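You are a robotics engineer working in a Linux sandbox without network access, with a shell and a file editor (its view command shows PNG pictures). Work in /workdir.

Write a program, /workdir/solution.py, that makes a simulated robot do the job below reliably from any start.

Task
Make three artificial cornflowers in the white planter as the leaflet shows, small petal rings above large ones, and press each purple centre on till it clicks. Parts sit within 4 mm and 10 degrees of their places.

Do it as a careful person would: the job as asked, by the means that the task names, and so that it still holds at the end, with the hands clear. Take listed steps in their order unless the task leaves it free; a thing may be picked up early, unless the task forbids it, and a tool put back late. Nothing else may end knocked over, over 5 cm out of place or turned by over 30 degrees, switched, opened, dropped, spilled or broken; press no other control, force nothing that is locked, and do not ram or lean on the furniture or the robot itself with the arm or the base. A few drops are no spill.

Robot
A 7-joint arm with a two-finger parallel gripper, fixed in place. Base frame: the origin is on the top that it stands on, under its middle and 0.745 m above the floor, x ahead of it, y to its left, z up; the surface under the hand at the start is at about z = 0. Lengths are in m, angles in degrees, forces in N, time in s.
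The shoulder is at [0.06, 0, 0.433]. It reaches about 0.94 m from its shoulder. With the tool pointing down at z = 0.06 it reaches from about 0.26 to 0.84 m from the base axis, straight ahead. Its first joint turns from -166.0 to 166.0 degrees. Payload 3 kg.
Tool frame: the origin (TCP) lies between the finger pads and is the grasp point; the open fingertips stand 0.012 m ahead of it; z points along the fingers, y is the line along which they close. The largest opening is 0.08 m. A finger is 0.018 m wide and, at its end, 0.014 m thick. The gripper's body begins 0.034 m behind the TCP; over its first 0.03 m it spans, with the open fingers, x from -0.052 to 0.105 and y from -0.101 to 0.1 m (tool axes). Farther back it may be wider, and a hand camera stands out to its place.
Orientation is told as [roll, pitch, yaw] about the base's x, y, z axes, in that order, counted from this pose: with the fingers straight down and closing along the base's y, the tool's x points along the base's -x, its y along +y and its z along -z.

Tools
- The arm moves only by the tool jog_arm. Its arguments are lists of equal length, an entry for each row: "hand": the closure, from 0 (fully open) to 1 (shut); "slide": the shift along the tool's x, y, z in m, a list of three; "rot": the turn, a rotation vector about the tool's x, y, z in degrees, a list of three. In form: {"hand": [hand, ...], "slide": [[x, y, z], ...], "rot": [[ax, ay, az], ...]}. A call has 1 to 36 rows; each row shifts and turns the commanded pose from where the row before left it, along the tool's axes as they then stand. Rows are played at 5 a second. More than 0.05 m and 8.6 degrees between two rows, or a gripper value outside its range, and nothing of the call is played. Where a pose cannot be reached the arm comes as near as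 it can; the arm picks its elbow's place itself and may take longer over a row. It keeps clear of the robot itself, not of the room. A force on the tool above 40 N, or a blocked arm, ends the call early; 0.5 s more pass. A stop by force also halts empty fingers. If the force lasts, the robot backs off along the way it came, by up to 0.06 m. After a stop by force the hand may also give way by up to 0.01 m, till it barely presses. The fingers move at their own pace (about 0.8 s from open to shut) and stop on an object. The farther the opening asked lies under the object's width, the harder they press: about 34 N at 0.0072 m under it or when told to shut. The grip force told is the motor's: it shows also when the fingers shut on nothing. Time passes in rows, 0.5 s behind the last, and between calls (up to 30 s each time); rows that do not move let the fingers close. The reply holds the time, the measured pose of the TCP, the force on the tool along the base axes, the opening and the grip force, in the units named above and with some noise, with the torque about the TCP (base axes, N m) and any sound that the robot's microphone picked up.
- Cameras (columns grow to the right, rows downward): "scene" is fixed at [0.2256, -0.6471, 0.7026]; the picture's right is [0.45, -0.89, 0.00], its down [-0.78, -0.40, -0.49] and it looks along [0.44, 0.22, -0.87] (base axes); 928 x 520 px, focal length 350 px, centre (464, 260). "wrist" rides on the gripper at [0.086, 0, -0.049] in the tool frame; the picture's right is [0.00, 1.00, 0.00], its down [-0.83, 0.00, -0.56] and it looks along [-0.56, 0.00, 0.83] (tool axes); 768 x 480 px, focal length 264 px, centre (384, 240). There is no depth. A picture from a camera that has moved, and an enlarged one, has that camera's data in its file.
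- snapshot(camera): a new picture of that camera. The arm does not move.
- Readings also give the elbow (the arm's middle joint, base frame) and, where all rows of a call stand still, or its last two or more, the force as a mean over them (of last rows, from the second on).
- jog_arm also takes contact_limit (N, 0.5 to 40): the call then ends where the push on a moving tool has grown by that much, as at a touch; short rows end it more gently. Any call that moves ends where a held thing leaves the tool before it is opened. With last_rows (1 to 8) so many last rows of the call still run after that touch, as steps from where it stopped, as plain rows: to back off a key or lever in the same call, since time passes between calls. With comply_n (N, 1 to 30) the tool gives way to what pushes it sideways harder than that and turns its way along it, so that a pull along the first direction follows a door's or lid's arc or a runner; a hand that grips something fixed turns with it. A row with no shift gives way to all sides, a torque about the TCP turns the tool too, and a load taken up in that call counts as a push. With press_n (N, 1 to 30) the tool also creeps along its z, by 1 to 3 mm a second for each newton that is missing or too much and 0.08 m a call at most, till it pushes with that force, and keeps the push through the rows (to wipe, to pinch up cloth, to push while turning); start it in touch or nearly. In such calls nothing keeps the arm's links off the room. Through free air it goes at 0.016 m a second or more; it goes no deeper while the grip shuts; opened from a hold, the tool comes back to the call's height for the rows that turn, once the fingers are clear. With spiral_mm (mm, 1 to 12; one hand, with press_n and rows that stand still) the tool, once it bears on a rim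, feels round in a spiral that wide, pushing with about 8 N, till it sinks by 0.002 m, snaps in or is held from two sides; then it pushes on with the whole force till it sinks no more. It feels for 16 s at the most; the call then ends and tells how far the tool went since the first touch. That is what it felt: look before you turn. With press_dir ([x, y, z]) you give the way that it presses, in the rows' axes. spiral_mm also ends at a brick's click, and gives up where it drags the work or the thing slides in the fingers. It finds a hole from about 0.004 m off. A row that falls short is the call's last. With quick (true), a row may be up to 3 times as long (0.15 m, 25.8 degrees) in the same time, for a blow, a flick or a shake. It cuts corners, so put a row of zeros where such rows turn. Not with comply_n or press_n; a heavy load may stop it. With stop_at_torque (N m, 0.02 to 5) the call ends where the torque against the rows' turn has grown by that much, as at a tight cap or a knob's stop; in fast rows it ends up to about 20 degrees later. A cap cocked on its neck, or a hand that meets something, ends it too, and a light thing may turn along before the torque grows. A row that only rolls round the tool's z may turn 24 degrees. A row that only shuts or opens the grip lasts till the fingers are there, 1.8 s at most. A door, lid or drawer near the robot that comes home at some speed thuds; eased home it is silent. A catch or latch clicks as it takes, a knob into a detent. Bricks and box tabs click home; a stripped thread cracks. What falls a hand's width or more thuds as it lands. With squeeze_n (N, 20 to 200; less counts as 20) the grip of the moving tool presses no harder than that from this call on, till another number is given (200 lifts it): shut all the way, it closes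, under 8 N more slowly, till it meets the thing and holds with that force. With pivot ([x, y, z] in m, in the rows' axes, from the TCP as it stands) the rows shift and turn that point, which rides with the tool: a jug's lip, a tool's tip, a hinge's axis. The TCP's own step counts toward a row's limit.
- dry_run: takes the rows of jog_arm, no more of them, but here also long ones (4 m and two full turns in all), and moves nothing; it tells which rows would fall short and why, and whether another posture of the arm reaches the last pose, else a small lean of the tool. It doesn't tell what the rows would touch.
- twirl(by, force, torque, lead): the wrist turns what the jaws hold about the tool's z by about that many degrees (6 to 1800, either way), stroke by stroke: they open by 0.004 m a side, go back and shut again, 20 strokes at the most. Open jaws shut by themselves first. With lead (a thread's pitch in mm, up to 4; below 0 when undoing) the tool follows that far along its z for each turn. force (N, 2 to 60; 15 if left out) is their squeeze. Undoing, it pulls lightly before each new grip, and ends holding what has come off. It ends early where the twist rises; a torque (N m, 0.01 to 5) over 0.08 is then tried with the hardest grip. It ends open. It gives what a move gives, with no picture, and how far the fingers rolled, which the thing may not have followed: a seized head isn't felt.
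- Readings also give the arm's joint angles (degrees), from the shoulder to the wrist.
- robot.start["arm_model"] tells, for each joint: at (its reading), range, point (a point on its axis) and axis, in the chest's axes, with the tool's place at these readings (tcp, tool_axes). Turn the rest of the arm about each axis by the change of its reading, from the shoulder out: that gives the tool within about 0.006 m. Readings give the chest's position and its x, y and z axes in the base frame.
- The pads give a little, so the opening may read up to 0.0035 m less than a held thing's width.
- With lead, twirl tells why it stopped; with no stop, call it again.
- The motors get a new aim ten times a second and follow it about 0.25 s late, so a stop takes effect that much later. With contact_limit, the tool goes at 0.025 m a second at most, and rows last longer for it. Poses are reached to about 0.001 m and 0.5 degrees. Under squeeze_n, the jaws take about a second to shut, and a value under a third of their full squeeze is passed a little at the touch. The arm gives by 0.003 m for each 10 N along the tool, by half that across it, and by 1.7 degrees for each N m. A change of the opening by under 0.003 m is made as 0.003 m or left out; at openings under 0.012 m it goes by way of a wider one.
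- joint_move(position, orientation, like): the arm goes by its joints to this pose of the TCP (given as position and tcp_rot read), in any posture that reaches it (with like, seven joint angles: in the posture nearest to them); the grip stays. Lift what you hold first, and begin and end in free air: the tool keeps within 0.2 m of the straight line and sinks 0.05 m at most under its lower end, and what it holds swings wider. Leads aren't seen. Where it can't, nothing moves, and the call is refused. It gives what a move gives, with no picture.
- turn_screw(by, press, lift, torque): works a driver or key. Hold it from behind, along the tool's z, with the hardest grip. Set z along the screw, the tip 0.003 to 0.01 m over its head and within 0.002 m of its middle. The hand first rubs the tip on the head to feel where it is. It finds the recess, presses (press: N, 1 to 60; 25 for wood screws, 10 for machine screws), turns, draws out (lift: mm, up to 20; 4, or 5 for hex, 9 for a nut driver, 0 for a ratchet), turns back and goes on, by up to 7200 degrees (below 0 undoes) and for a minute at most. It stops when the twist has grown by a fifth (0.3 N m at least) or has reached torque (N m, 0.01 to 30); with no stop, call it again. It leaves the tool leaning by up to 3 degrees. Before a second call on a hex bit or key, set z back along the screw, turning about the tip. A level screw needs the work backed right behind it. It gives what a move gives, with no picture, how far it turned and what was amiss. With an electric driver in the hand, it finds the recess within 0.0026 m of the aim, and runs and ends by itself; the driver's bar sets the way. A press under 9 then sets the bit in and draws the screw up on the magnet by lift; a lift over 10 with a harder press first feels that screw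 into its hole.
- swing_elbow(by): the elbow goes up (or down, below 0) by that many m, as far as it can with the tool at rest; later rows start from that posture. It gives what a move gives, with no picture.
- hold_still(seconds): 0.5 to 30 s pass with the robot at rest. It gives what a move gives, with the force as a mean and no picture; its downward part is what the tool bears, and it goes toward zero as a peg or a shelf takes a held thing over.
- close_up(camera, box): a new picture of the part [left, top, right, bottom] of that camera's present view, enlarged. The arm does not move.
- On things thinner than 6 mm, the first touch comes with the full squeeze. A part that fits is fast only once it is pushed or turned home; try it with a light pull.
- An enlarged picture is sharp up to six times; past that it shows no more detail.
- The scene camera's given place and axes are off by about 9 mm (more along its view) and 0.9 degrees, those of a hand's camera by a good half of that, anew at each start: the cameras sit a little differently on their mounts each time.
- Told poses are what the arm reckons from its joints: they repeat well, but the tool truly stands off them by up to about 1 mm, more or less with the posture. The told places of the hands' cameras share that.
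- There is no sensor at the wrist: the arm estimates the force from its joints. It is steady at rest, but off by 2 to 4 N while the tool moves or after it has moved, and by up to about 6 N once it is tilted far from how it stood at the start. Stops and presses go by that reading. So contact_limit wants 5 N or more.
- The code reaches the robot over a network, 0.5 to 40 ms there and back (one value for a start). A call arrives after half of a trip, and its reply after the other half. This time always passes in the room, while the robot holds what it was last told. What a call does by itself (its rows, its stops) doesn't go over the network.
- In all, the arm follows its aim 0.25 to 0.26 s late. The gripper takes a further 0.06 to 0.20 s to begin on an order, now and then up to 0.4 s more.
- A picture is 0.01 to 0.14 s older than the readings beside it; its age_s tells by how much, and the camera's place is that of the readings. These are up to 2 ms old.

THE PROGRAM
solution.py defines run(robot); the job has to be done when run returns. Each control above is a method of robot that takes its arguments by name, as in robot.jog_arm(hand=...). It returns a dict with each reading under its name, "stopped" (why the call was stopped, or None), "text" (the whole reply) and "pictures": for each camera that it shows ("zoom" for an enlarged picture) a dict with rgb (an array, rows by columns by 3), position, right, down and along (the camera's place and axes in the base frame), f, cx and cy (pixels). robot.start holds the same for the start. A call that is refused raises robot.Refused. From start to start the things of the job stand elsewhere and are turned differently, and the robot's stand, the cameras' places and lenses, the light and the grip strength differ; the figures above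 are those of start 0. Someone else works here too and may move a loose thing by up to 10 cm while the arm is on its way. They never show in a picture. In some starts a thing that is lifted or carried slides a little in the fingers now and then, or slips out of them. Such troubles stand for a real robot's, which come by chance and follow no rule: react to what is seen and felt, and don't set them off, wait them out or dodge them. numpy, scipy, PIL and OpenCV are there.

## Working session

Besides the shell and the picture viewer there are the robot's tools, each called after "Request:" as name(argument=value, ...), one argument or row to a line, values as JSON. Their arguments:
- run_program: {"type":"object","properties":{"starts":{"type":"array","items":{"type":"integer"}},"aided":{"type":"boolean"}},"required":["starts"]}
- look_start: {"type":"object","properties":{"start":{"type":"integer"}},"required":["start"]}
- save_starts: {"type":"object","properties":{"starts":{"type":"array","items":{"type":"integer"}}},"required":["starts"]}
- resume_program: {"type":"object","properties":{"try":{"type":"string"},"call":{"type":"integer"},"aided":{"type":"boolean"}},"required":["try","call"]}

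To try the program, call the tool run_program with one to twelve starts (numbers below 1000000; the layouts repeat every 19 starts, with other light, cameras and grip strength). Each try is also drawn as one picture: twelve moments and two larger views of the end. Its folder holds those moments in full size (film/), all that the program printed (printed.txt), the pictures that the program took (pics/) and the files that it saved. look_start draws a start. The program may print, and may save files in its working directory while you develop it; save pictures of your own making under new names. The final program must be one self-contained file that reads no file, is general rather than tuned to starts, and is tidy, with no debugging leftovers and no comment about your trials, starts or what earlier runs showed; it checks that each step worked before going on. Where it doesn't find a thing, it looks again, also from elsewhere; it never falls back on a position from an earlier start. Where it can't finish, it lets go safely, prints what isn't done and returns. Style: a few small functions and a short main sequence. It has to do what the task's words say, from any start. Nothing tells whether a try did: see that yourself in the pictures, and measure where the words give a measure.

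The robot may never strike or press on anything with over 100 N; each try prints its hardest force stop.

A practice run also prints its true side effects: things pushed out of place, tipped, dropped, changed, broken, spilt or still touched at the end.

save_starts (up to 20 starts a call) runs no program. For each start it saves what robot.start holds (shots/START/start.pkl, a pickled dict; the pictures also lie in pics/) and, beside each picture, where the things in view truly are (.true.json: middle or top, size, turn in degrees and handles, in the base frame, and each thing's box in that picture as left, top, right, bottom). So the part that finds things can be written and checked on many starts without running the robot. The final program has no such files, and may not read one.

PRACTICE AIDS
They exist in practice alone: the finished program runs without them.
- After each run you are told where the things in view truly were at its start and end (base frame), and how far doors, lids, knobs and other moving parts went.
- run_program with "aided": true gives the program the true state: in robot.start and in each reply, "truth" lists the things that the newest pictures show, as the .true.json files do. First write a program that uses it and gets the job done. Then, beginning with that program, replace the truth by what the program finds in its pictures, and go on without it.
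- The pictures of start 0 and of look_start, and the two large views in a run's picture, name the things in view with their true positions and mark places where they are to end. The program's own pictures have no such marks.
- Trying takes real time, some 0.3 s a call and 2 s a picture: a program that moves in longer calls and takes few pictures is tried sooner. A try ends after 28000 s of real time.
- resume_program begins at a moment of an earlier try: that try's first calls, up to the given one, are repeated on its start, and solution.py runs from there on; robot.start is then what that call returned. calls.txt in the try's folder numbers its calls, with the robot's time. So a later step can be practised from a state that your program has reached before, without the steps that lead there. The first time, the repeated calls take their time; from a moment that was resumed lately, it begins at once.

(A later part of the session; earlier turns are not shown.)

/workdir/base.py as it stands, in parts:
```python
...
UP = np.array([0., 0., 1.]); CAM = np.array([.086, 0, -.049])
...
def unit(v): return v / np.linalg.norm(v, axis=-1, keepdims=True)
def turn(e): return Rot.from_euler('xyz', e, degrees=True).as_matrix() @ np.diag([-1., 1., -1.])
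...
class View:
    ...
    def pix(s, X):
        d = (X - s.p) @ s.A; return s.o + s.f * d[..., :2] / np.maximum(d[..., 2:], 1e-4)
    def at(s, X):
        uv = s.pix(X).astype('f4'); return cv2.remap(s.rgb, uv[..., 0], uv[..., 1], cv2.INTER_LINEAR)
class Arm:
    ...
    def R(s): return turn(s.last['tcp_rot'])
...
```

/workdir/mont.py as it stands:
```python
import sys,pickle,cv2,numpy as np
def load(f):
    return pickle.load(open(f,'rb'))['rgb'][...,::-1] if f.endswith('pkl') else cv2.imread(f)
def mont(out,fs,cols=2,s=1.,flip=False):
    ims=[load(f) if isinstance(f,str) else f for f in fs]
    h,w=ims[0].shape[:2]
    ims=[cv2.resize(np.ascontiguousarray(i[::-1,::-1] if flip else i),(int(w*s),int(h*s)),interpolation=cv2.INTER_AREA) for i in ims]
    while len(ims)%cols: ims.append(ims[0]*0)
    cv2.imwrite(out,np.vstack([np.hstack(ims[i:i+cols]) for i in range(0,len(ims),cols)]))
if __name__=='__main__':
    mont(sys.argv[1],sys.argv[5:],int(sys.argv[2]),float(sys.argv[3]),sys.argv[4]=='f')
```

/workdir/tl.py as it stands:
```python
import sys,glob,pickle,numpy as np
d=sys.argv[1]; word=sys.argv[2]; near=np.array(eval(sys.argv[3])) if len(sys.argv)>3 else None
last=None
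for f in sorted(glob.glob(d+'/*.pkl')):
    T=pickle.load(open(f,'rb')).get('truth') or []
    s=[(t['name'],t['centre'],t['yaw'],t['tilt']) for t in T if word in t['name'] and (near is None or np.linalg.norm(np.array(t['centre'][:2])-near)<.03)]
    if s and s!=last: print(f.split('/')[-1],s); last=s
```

```bash
cd /workdir; python3 mont.py v/a.png 3 .66 f runs/009_start25/053*.pkl runs/009_start25/054*.pkl runs/009_start25/056*.pkl runs/009_start25/067*.pkl runs/009_start25/070*.pkl runs/009_start25/098*.pkl runs/009_start27/045*.pkl runs/009_start27/046*.pkl runs/009_start27/052*.pkl runs/009_start26/021*.pkl runs/009_start26/022*.pkl runs/009_start26/042*.pkl
```

```text
(no output)
```

View /workdir/v/a.png

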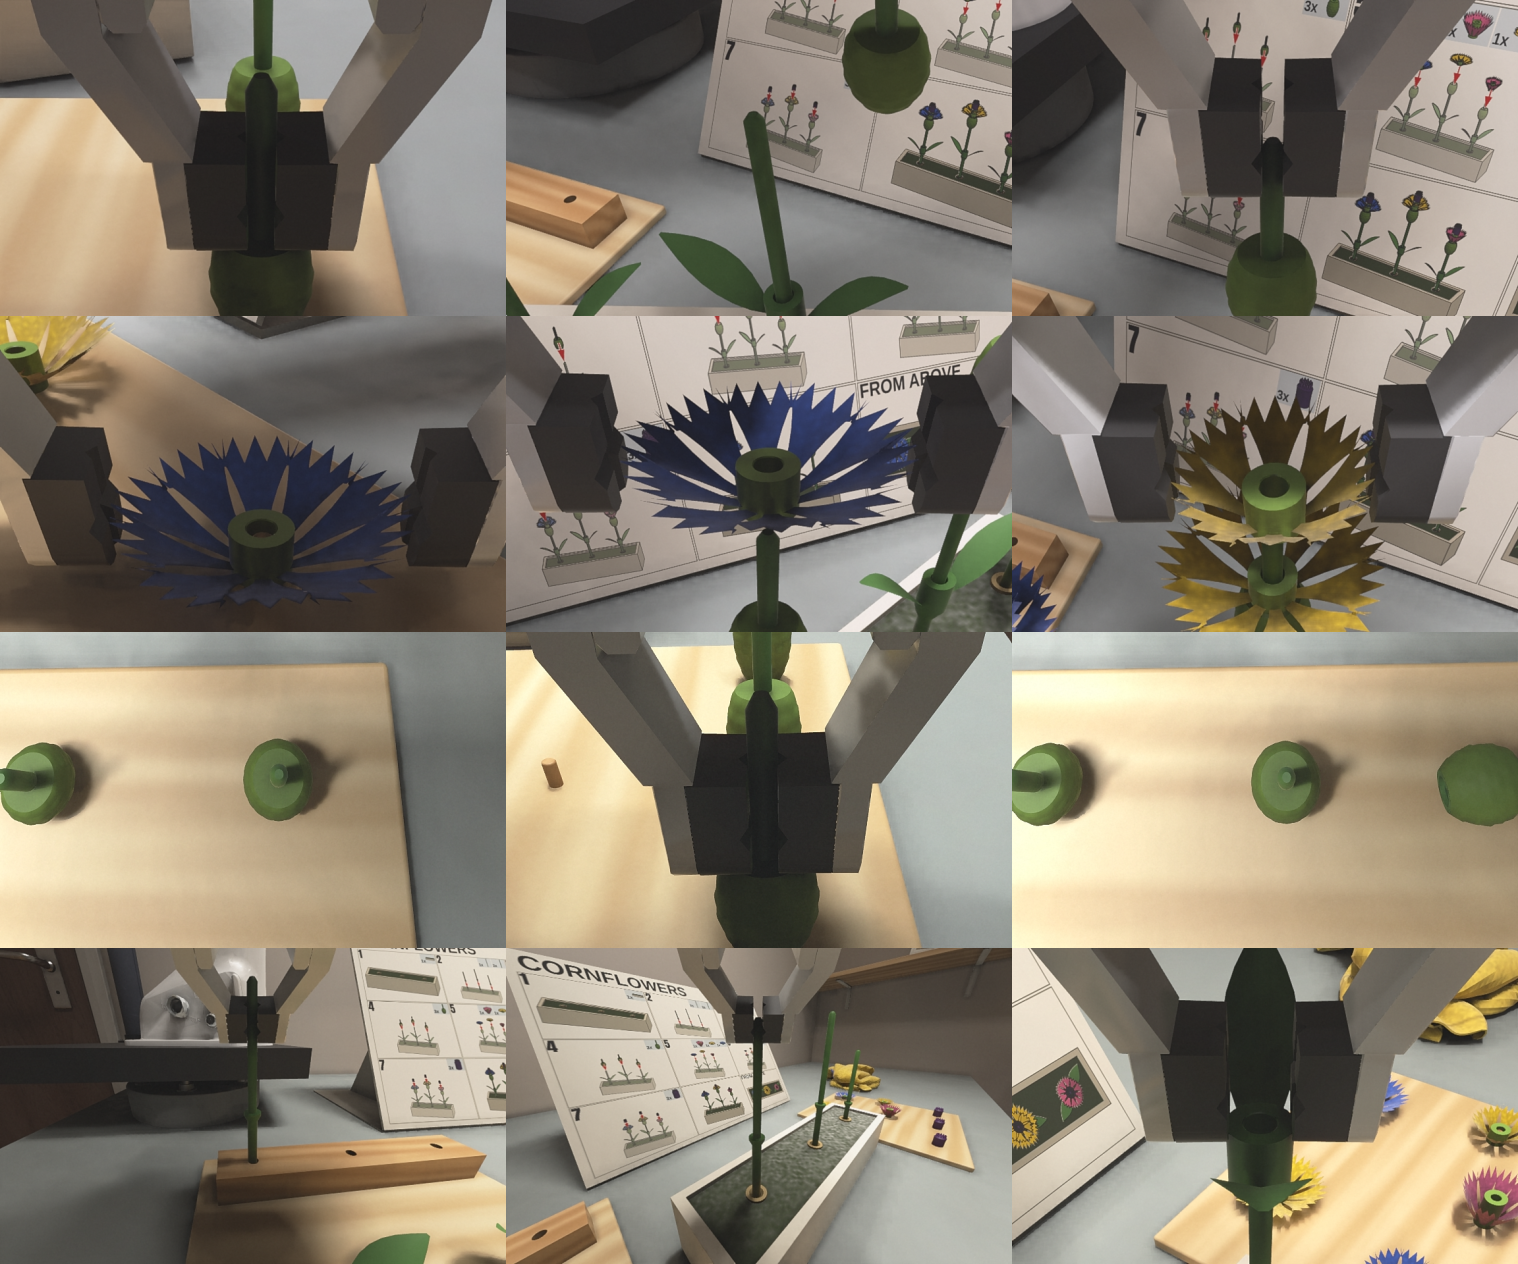

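```bash
cd /workdir; python3 mont.py v/b.png 4 .5 f runs/009_start2{0,1,2,3,4,5,6,7}/01[2]*.pkl runs/009_start2{0,1,2,3,4,5,6,7}/025*.pkl; python3 tl.py runs/009_start24 'large yellow'; sed -n 1,3p runs/009_start27/calls.txt; grep -n ' 31[0-9]\.[0-9] s' runs/009_start27/calls.txt; python3 tl.py runs/009_start24 'cup' [.05,-.41] | head; python3 tl.py runs/009_start27 'cup' [.06,-.435] | head
```

```text
001_survey.pkl [('large yellow petal ring', [0.655, -0.244, 0.015], -2.0, 0)]
074_held_ring.pkl [('large yellow petal ring', [0.655, -0.245, 0.015], -2.0, 0)]
075_tip_ring.pkl [('large yellow petal ring', [0.451, -0.307, 0.268], -45.0, 20)]
076_tip_ring.pkl [('large yellow petal ring', [0.386, -0.309, 0.27], -45.0, 20)]
077_over_ring.pkl [('large yellow petal ring', [0.414, -0.305, 0.234], -47.0, 0)]
078_on_ring.pkl [('large yellow petal ring', [0.414, -0.305, 0.205], -47.0, 0)]
079_done_ring.pkl [('large yellow petal ring', [0.415, -0.303, 0.203], -47.0, 1)]
089_tip_ring.pkl [('large yellow petal ring', [0.427, -0.305, 0.204], -43.0, 5)]
090_tip_ring.pkl [('large yellow petal ring', [0.419, -0.303, 0.203], -46.0, 0)]
091_over_ring.pkl [('large yellow petal ring', [0.423, -0.301, 0.203], -46.0, 1)]
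092_on_ring.pkl [('large yellow petal ring', [0.424, -0.301, 0.203], -45.0, 8)]
093_done_ring.pkl [('large yellow petal ring', [0.422, -0.361, 0.049], 164.0, 126)]
094_ring.pkl [('large yellow petal ring', [0.416, -0.38, 0.007], 175.0, 180)]
1 0.9 s jog_arm
2 4.1 s joint_move
3 5.2 s hold_still
258:258 311.0 s jog_arm
259:259 311.9 s jog_arm
260:260 313.5 s jog_arm
261:261 314.7 s joint_move
262:262 317.2 s jog_arm
263:263 318.4 s jog_arm
264:264 318.4 s close_up
265:265 319.8 s jog_arm
266:266 319.8 s close_up
001_survey.pkl [('flower cup', [0.05, -0.409, 0.033], -5.0, 0)]
011_held_stem.pkl [('flower cup', [0.048, -0.411, 0.033], -4.0, 0)]
012_over_stem.pkl [('flower cup', [0.047, -0.412, 0.033], -4.0, 0)]
016_held_stem.pkl [('flower cup', [0.044, -0.414, 0.033], -3.0, 0)]
021_held_stem.pkl [('flower cup', [0.046, -0.414, 0.033], -4.0, 0)]
022_over_stem.pkl [('flower cup', [0.047, -0.414, 0.033], -4.0, 0)]
001_survey.pkl [('flower cup', [0.06, -0.435, 0.033], 0.0, 0)]
011_held_stem.pkl [('flower cup', [0.056, -0.438, 0.033], 1.0, 0)]
046_held_cup.pkl [('flower cup', [0.057, -0.439, 0.033], 1.0, 0)]
047_tip_cup.pkl [('flower cup', [0.058, -0.439, 0.018], 101.0, 93)]
060_held_cup.pkl [('flower cup', [0.058, -0.44, 0.018], 101.0, 93)]
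061_tip_cup.pkl [('flower cup', [0.058, -0.439, 0.018], 101.0, 93)]
```

```bash
cd /workdir; ls runs/009_start22/film; cat > solution.py <<'E'
import numpy as np, pickle
def run(robot):
    for i,(p,e) in enumerate([([.33,-.40,.36],[0,0,-20]),([.33,-.40,.36],[0,0,70]),([.40,-.42,.36],[0,-50,120]),([.40,-.45,.40],[50,0,-60]),([.40,-.45,.40],[-50,0,30]),([.40,-.45,.40],[60,0,30])]):
        try: r=robot.joint_move(position=p,orientation=e)
        except robot.Refused as x: print(x); continue
        r=robot.hold_still(seconds=.5)
        c=robot.snapshot(camera='scene')['pictures']['scene']
        pickle.dump(c|dict(p=r['position'],e=r['tcp_rot'],j=r['joint angles']),open(f'h{i}.pkl','wb'))
E
```

```text
00_0s.png
01_37s.png
02_72s.png
03_99s.png
04_138s.png
05_192s.png
06_266s.png
07_366s.png
08_505s.png
09_591s.png
10_691s.png
11_802s.png
```

Request:
run_program(
  starts=[22],
  aided=true,
)

```text
start 22: the program ran to its end; ended at 23 s after 18 calls; force stops 0; side effects: none; picture: runs/010_start22/film.png
truly, at the start (base frame, m): flower planter middle [0.43, -0.326, 0.029], turned 3.0 degrees; short flower stem middle [0.142, -0.252, 0.073], turned 3.0 degrees; leaf pair middle [0.09, -0.325, 0.024], turned 11.0 degrees; flower cup middle [0.078, -0.446, 0.033], turned 3.0 degrees; large blue petal ring middle [0.766, -0.252, 0.015], turned 0.0 degrees; small blue petal ring middle [0.629, -0.34, 0.016], turned 0.0 degrees; long flower stem middle [0.215, -0.25, 0.091], turned 3.0 degrees; leaf pair middle [0.202, -0.318, 0.024], turned -3.0 degrees; flower cup middle [0.153, -0.441, 0.033], turned 3.0 degrees; large yellow petal ring middle [0.656, -0.252, 0.015], turned 0.0 degrees; small yellow petal ring middle [0.781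, -0.34, 0.016], turned 0.0 degrees; short flower stem middle [0.067, -0.256, 0.073], turned 3.0 degrees; leaf pair middle [0.149, -0.376, 0.024], turned 6.0 degrees; flower cup middle [0.228, -0.437, 0.033], turned 3.0 degrees; pink bud ring middle [0.705, -0.36, 0.02], turned 0.0 degrees; flower centre middle [0.63, -0.435, 0.017], turned 0.0 degrees
truly, at the end (base frame, m): flower planter middle [0.43, -0.326, 0.029], turned 3.0 degrees; short flower stem middle [0.142, -0.252, 0.073], turned 3.0 degrees; leaf pair middle [0.09, -0.325, 0.024], turned 11.0 degrees; flower cup middle [0.078, -0.446, 0.033], turned 3.0 degrees; large blue petal ring middle [0.766, -0.252, 0.015], turned 0.0 degrees; small blue petal ring middle [0.629, -0.34, 0.016], turned 0.0 degrees; long flower stem middle [0.215, -0.25, 0.091], turned 3.0 degrees; leaf pair middle [0.202, -0.318, 0.024], turned -3.0 degrees; flower cup middle [0.153, -0.441, 0.033], turned 3.0 degrees; large yellow petal ring middle [0.656, -0.252, 0.015], turned 0.0 degrees; short flower stem middle [0.067, -0.256, 0.073], turned 3.0 degrees; leaf pair middle [0.149, -0.376, 0.024], turned 6.0 degrees; flower cup middle [0.228, -0.437, 0.033], turned 3.0 degrees; pink bud ring middle [0.705, -0.36, 0.02], turned 0.0 degrees; flower centre middle [0.63, -0.435, 0.017], turned 0.0 degrees; flower centre middle [0.705, -0.435, 0.017], turned 0.0 degrees
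```

```bash
cd /workdir; cat > t3.py <<'E'
from base import *
from mont import mont
import glob
ims=[]
for f in sorted(glob.glob('runs/010_start22/h*.pkl')):
    c=pickle.load(open(f,'rb')); v=View(c,np.zeros(6)); im=np.ascontiguousarray(c['rgb'][...,::-1]); R=turn(c['e']); p=np.array(c['p'])
    def L(a,b,col): 
        u=v.pix(p+np.array([a,b])@R.T).astype(int); cv2.line(im,tuple(map(int,u[0])),tuple(map(int,u[1])),col,1)
    for z in (-.034,-.064):
        C=[[-.052,-.1,z],[.105,-.1,z],[.105,.1,z],[-.052,.1,z]]
        for i in range(4): L(C[i],C[(i+1)%4],(0,0,255) if z>-.05 else (0,160,255))
    L([0,0,0],[0,0,-.2],(0,255,0)); L([0,0,0],CAM,(255,0,0))
    ims.append(im[:,100:828])
mont('v/a.png',ims,2,1)
E
python3 t3.py
```

```text
(no output)
```

View /workdir/v/a.png

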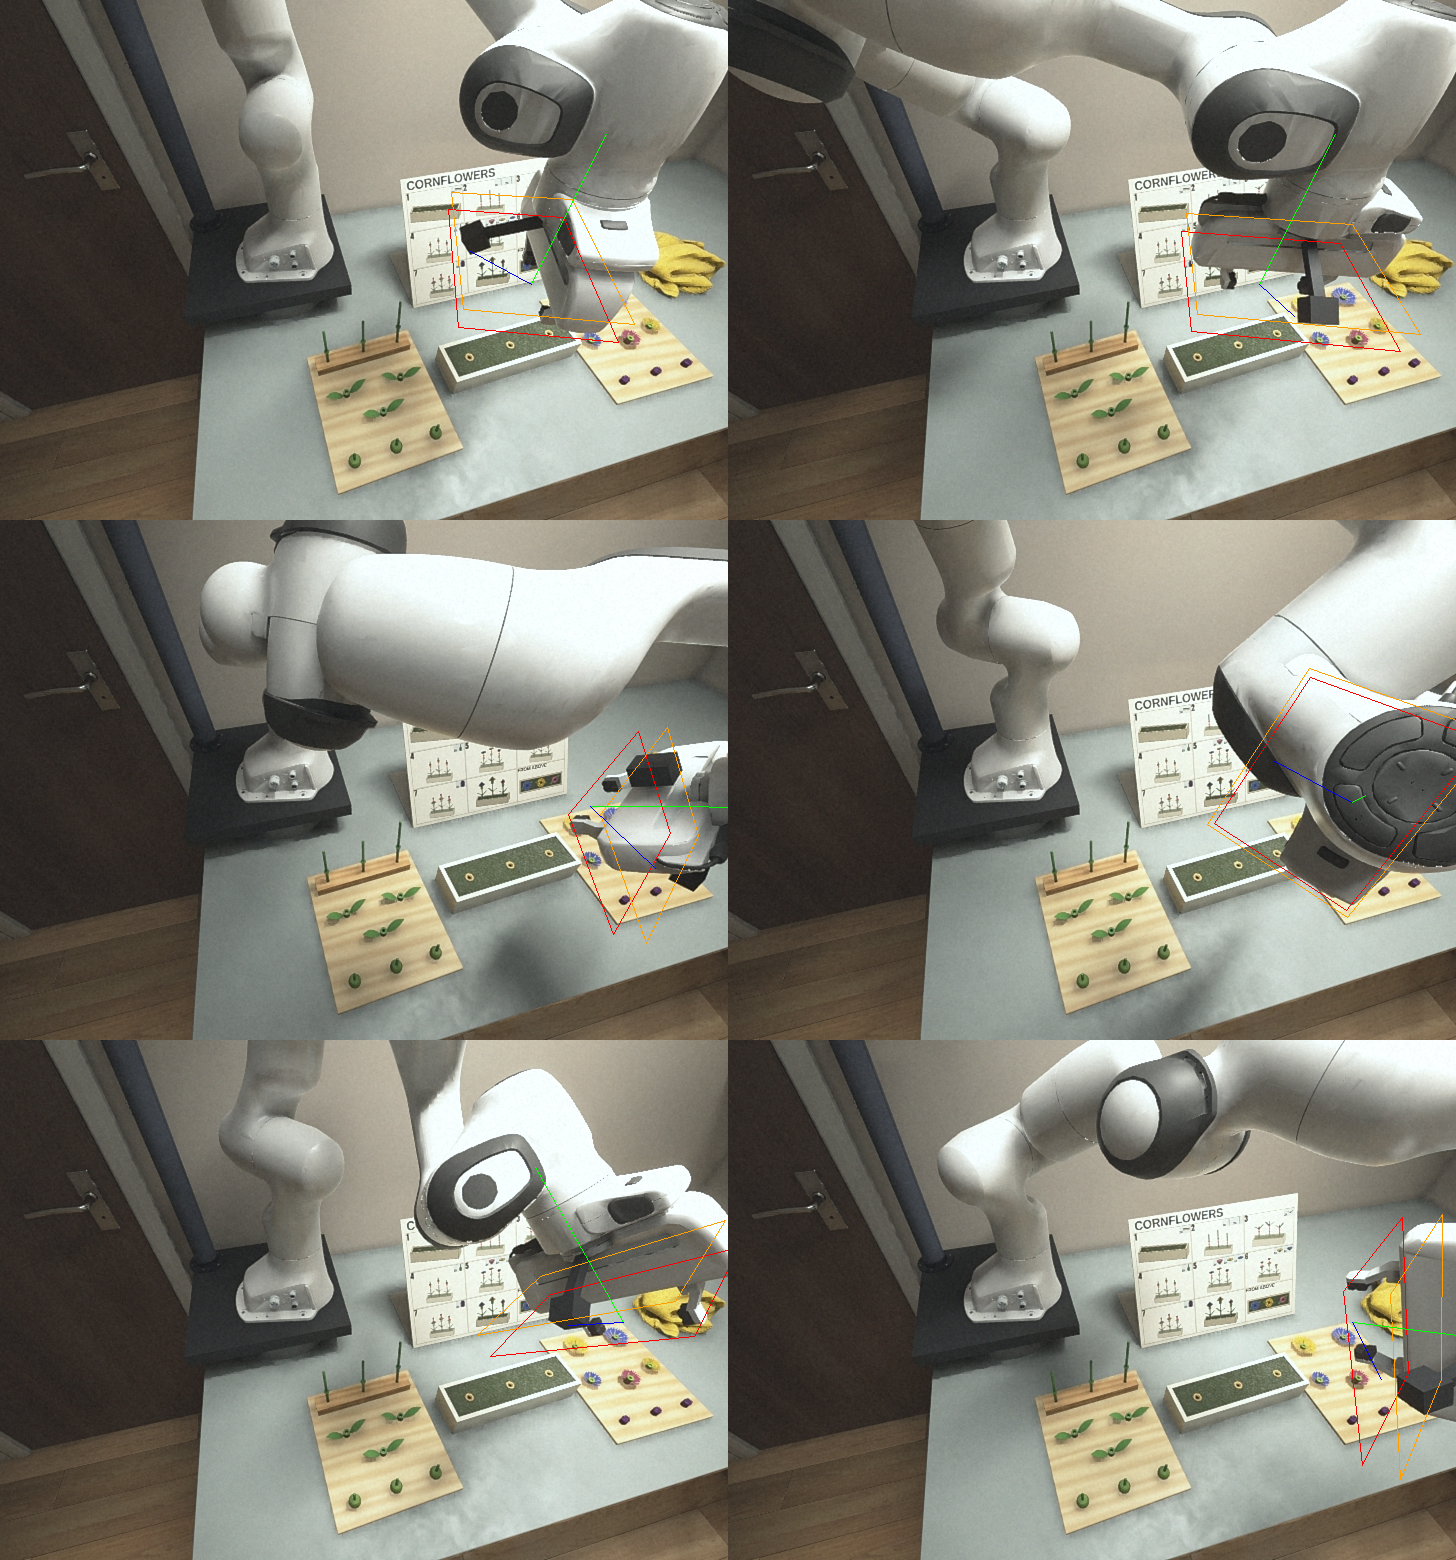

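```bash
cd /workdir; ls -l --time-style=full-iso runs/009_start2*/printed.txt runs/009_start2*/solution.py runs/009_start20/00[12]*.pkl runs/008_start17/{solution.py,printed.txt} | cut -c30-120 | head -22; nproc; python3 - <<'E'
import pickle,glob
for s in (21,23,24,27):
    T=pickle.load(open(sorted(glob.glob(f'runs/009_start{s}/*end.pkl'))[-1],'rb'))['truth']
    print(s,[(t['name'].replace(' petal ring','').replace('flower ',''),t['centre'][2],t['tilt']) for t in T if t['centre'][2]<.08 and 'planter' not in t['name']])
print(T[1])
E
```

```text
878 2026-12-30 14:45:48.999808612 +0000 runs/008_start17/printed.txt
891 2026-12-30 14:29:46.261617148 +0000 runs/008_start17/solution.py
798 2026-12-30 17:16:31.183927451 +0000 runs/009_start20/001_survey.pkl
798 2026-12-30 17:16:31.592463054 +0000 runs/009_start20/002_survey.pkl
139 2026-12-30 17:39:22.557517304 +0000 runs/009_start20/printed.txt
276 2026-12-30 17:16:24.726010822 +0000 runs/009_start20/solution.py
545 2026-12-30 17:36:56.593349072 +0000 runs/009_start21/printed.txt
276 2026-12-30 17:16:24.320073412 +0000 runs/009_start21/solution.py
663 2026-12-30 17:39:38.042246999 +0000 runs/009_start22/printed.txt
276 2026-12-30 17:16:09.657746115 +0000 runs/009_start22/solution.py
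252 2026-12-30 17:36:13.349626882 +0000 runs/009_start23/printed.txt
276 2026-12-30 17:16:08.889565135 +0000 runs/009_start23/solution.py
909 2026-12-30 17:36:58.399645294 +0000 runs/009_start24/printed.txt
276 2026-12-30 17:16:10.465775873 +0000 runs/009_start24/solution.py
852 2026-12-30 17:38:27.004427589 +0000 runs/009_start25/printed.txt
276 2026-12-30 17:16:09.864801663 +0000 runs/009_start25/solution.py
187 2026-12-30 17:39:25.801886294 +0000 runs/009_start26/printed.txt
276 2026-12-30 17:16:22.970925057 +0000 runs/009_start26/solution.py
515 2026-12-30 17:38:15.609282438 +0000 runs/009_start27/printed.txt
276 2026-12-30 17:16:24.313470657 +0000 runs/009_start27/solution.py
2
21 [('short stem', 0.038, 116), ('leaf pair', 0.062, 81), ('cup', 0.064, 88), ('large blue', 0.063, 32), ('small blue', 0.016, 0), ('leaf pair', 0.069, 0), ('short stem', 0.059, 87), ('cup', 0.009, 97), ('pink bud ring', 0.071, 24), ('centre', 0.062, 88)]
23 [('short stem', 0.005, 89), ('leaf pair', 0.01, 77), ('cup', 0.009, 98), ('large blue', 0.009, 31), ('small blue', 0.014, 53), ('long stem', 0.006, 88), ('leaf pair', 0.007, 86), ('cup', 0.009, 98), ('large yellow', 0.009, 20), ('small yellow', 0.02, 18), ('short stem', 0.005, 92), ('leaf pair', 0.016, 0), ('cup', 0.01, 90), ('pink bud ring', 0.012, 57), ('centre', 0.013, 8)]
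24 [('leaf pair', 0.007, 86), ('cup', 0.009, 97), ('large blue', 0.06, 0), ('small blue', 0.063, 43), ('large yellow', 0.007, 180), ('small yellow', 0.063, 44), ('short stem', 0.005, 90), ('centre', 0.062, 111)]
27 [('cup', 0.018, 93), ('large blue', 0.062, 29), ('small blue', 0.063, 44), ('centre', 0.063, 82)]
{'name': 'short flower stem', 'centre': [0.5, -0.324, 0.085], 'size': [0.011, 0.011, 0.13], 'yaw': 40.0, 'tilt': 0, 'foot_top_z': [0.02, 0.15]}
```

```bash
cd /workdir; cat > t4.py <<'E'
from base import *
import glob
from mont import mont
def L(run,n):
    c=pickle.load(open(glob.glob(f'runs/{run}/{n:03d}_*.pkl')[0],'rb')); return c,View(c,c['mount'])
def side(v,P,w,z0,z1,px=.0001,side=None):
    s=unit(np.cross(P-v.p,UP)) if side is None else side; a=np.arange(-w,w,px); h=np.arange(z1,z0,-px)
    im=v.at(P+a[None,:,None]*s+h[:,None,None]*UP); im=(255*(im/255)**.6).astype('u1')[...,::-1].copy()
    for z in np.arange(np.ceil(z0/.005)*.005,z1,.005):
        y=int((z1-z)/px); cv2.line(im,(0,y),(12,y),(0,0,255)); cv2.putText(im,f'{z*1000:.0f}',(14,y+4),0,.4,(0,0,255))
    for x in np.arange(-np.floor(w/.005)*.005,w,.005):
        u=int((x+w)/px); cv2.line(im,(u,0),(u,12),(0,0,255))
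    return im
def tr(c,word,near):
    t=min([t for t in c['truth'] if word in t['name']],key=lambda t:np.linalg.norm(np.array(t['centre'][:2])-near)); print(t); return np.r_[t['centre'][:2],t['foot_top_z'][0]],t
out=[]
c,v=L('009_start22',75); P,t=tr(c,'cup',[.43,-.326]); out.append(side(v,P,.02,-.008,.056))
c,v=L('009_start22',22); P,t=tr(c,'stem',[.338,-.331]); out.append(side(v,P+[0,0,.04],.01,-.008,.056))
c,v=L('009_start22',54); P,t=tr(c,'leaf',[.43,-.326]); y=np.radians(t['yaw']); out.append(side(v,P,.046,-.018,.046,side=np.array([np.cos(y),np.sin(y),0])))
h=min(o.shape[0] for o in out); a=np.hstack([o[:h] for o in out])
out=[]
for n,w,near in ((70,'large blue',[.338,-.331]),(84,'pink',[.52,-.32]),(91,'small blue',[.338,-.331]),(105,'centre',[.338,-.331])):
    c,v=L('009_start22',n); P,t=tr(c,w,near); out.append(side(v,P,t['size'][0]/2+.002,-.012,.034,px=.000115))
b=np.hstack(out); W=max(a.shape[1],b.shape[1]); cv2.imwrite('v/a.png',np.vstack([np.pad(x,((0,0),(0,W-x.shape[1]),(0,0))) for x in (a,b)]))
E
python3 t4.py
```

```text
{'name': 'flower cup', 'centre': [0.43, -0.326, 0.197], 'size': [0.021, 0.021, 0.05], 'yaw': 103.0, 'tilt': 0, 'foot_top_z': [0.172, 0.223]}
{'name': 'short flower stem', 'centre': [0.338, -0.33, 0.125], 'size': [0.011, 0.011, 0.13], 'yaw': -30.0, 'tilt': 0, 'foot_top_z': [0.06, 0.19]}
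{'name': 'leaf pair', 'centre': [0.43, -0.326, 0.118], 'size': [0.082, 0.015, 0.032], 'yaw': -11.0, 'tilt': 0, 'foot_top_z': [0.102, 0.134]}
{'name': 'large blue petal ring', 'centre': [0.338, -0.332, 0.199], 'size': [0.056, 0.057, 0.014], 'yaw': -92.0, 'tilt': 0, 'foot_top_z': [0.191, 0.206]}
{'name': 'pink bud ring', 'centre': [0.522, -0.322, 0.204], 'size': [0.041, 0.041, 0.025], 'yaw': 6.0, 'tilt': 0, 'foot_top_z': [0.191, 0.216]}
{'name': 'small blue petal ring', 'centre': [0.338, -0.331, 0.199], 'size': [0.04, 0.04, 0.015], 'yaw': -82.0, 'tilt': 1, 'foot_top_z': [0.192, 0.207]}
{'name': 'flower centre', 'centre': [0.338, -0.331, 0.2], 'size': [0.014, 0.014, 0.017], 'yaw': -84.0, 'tilt': 0, 'foot_top_z': [0.191, 0.208]}
```

View /workdir/v/a.png

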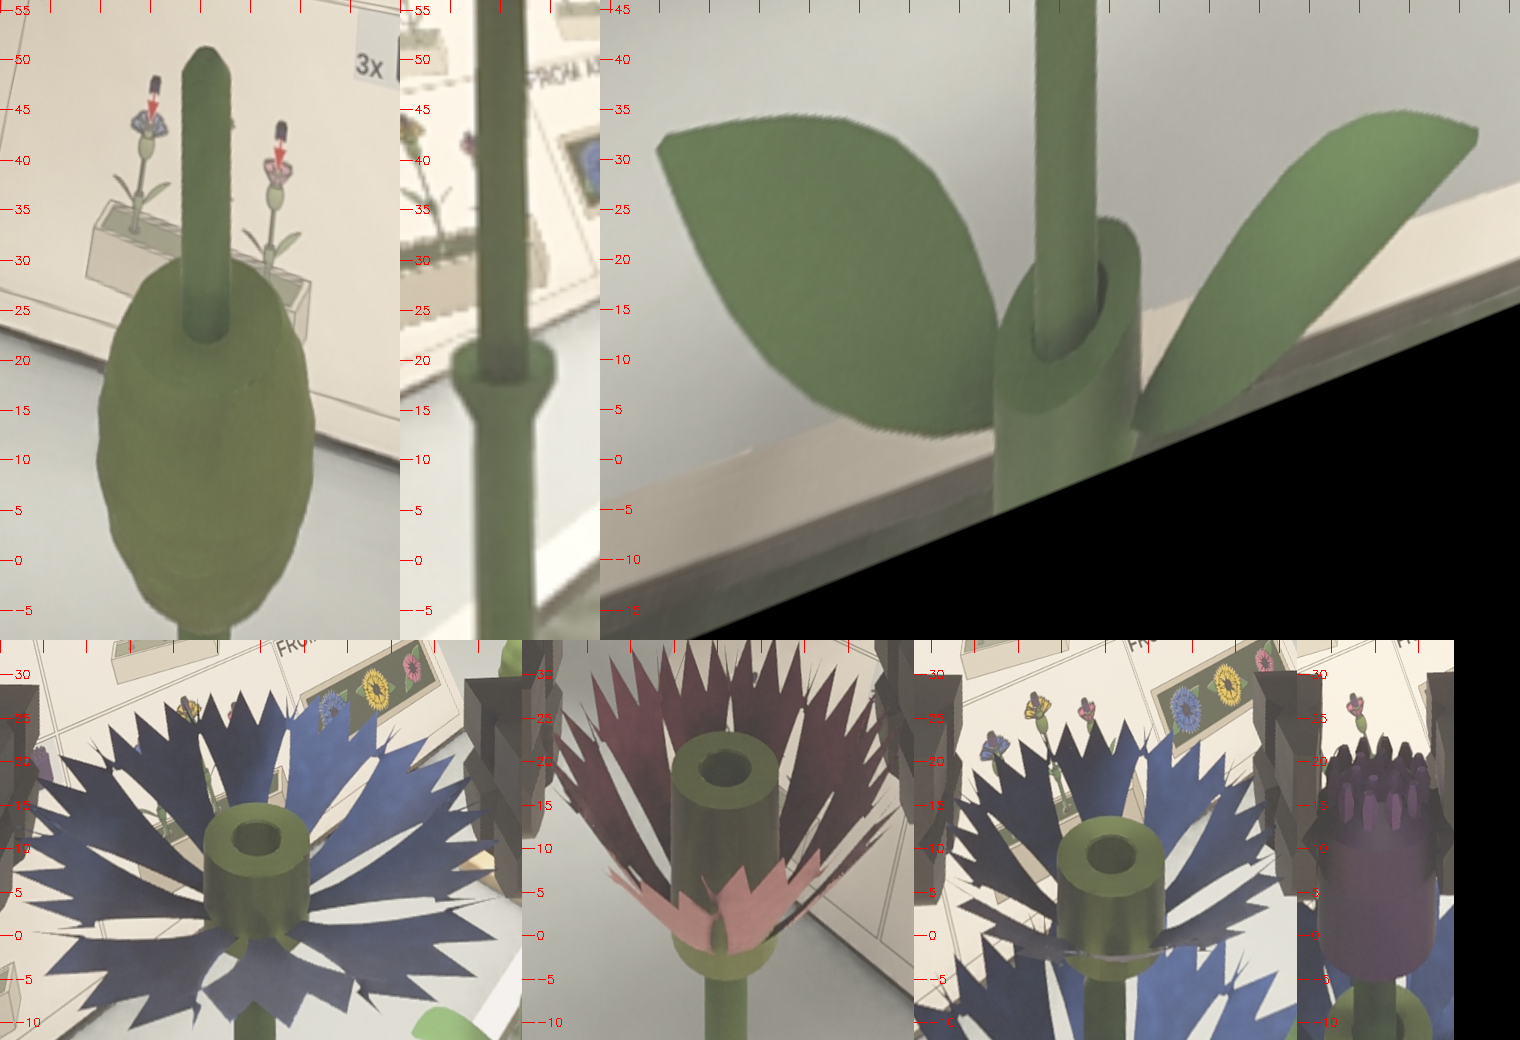

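```bash
cd /workdir; cat > t5.py <<'E'
from base import *
import glob
from mont import mont
fs=sorted(glob.glob('runs/009*/001_survey.pkl'))+['runs/008_start17/001_survey.pkl']+sorted(glob.glob('runs/005*/survey.pkl'))[:3]
ims=[]
for f in fs:
    c=pickle.load(open(f,'rb')); im=c['rgb'].astype('f4')
    l=np.log(cv2.GaussianBlur(im,(0,0),1)+4); ab=np.stack([l[...,0]-l[...,1],l[...,2]-l[...,1]],-1)
    t=ab[70:110,200:560].reshape(-1,2); print(f,np.median(t,0).round(3),np.median(im[70:110,200:560].reshape(-1,3),0))
    ims.append(np.ascontiguousarray(c['rgb'][70:350,60:700,::-1]))
mont('v/a.png',ims,3,.8)
E
ls runs/005_start5 | tr '\n' ' '; python3 t5.py
```

```text
cal0.pkl cal1.pkl cal2.pkl cal3.pkl cal4.pkl cal5.pkl cal6.pkl cal7.pkl calls.txt film film.png green0.pkl green1.pkl green2.pkl green3.pkl green4.pkl green5.pkl leaflet.pkl petal0.pkl petal1.pkl petal2.pkl petal3.pkl petal4.pkl petal5.pkl pics printed.txt solution.py stem00.pkl stem01.pkl stem10.pkl stem11.pkl stem20.pkl stem21.pkl survey.pkl survey0.pkl survey1.pkl survey2.pkl truth.pkl runs/009_start20/001_survey.pkl [ 0.028 -0.079] [247. 240. 221.]
runs/009_start21/001_survey.pkl [ 0.017 -0.061] [223. 220. 207.]
runs/009_start22/001_survey.pkl [ 0.016 -0.074] [219. 216. 200.]
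runs/009_start23/001_survey.pkl [ 0.032 -0.077] [200. 193. 179.]
runs/009_start24/001_survey.pkl [ 0.018 -0.096] [185. 182. 165.]
runs/009_start25/001_survey.pkl [-0.002  0.005] [168. 169. 169.]
runs/009_start26/001_survey.pkl [-0.007 -0.044] [194. 195. 187.]
runs/009_start27/001_survey.pkl [-0.033 -0.026] [182. 188. 183.]
runs/008_start17/001_survey.pkl [ 0.028 -0.019] [196. 190. 187.]
runs/005_start12/survey.pkl [-0.019 -0.045] [223. 227. 217.]
runs/005_start17/survey.pkl [ 0.028 -0.019] [201. 196. 192.]
runs/005_start5/survey.pkl [-0.  0.] [255. 255. 255.]
```

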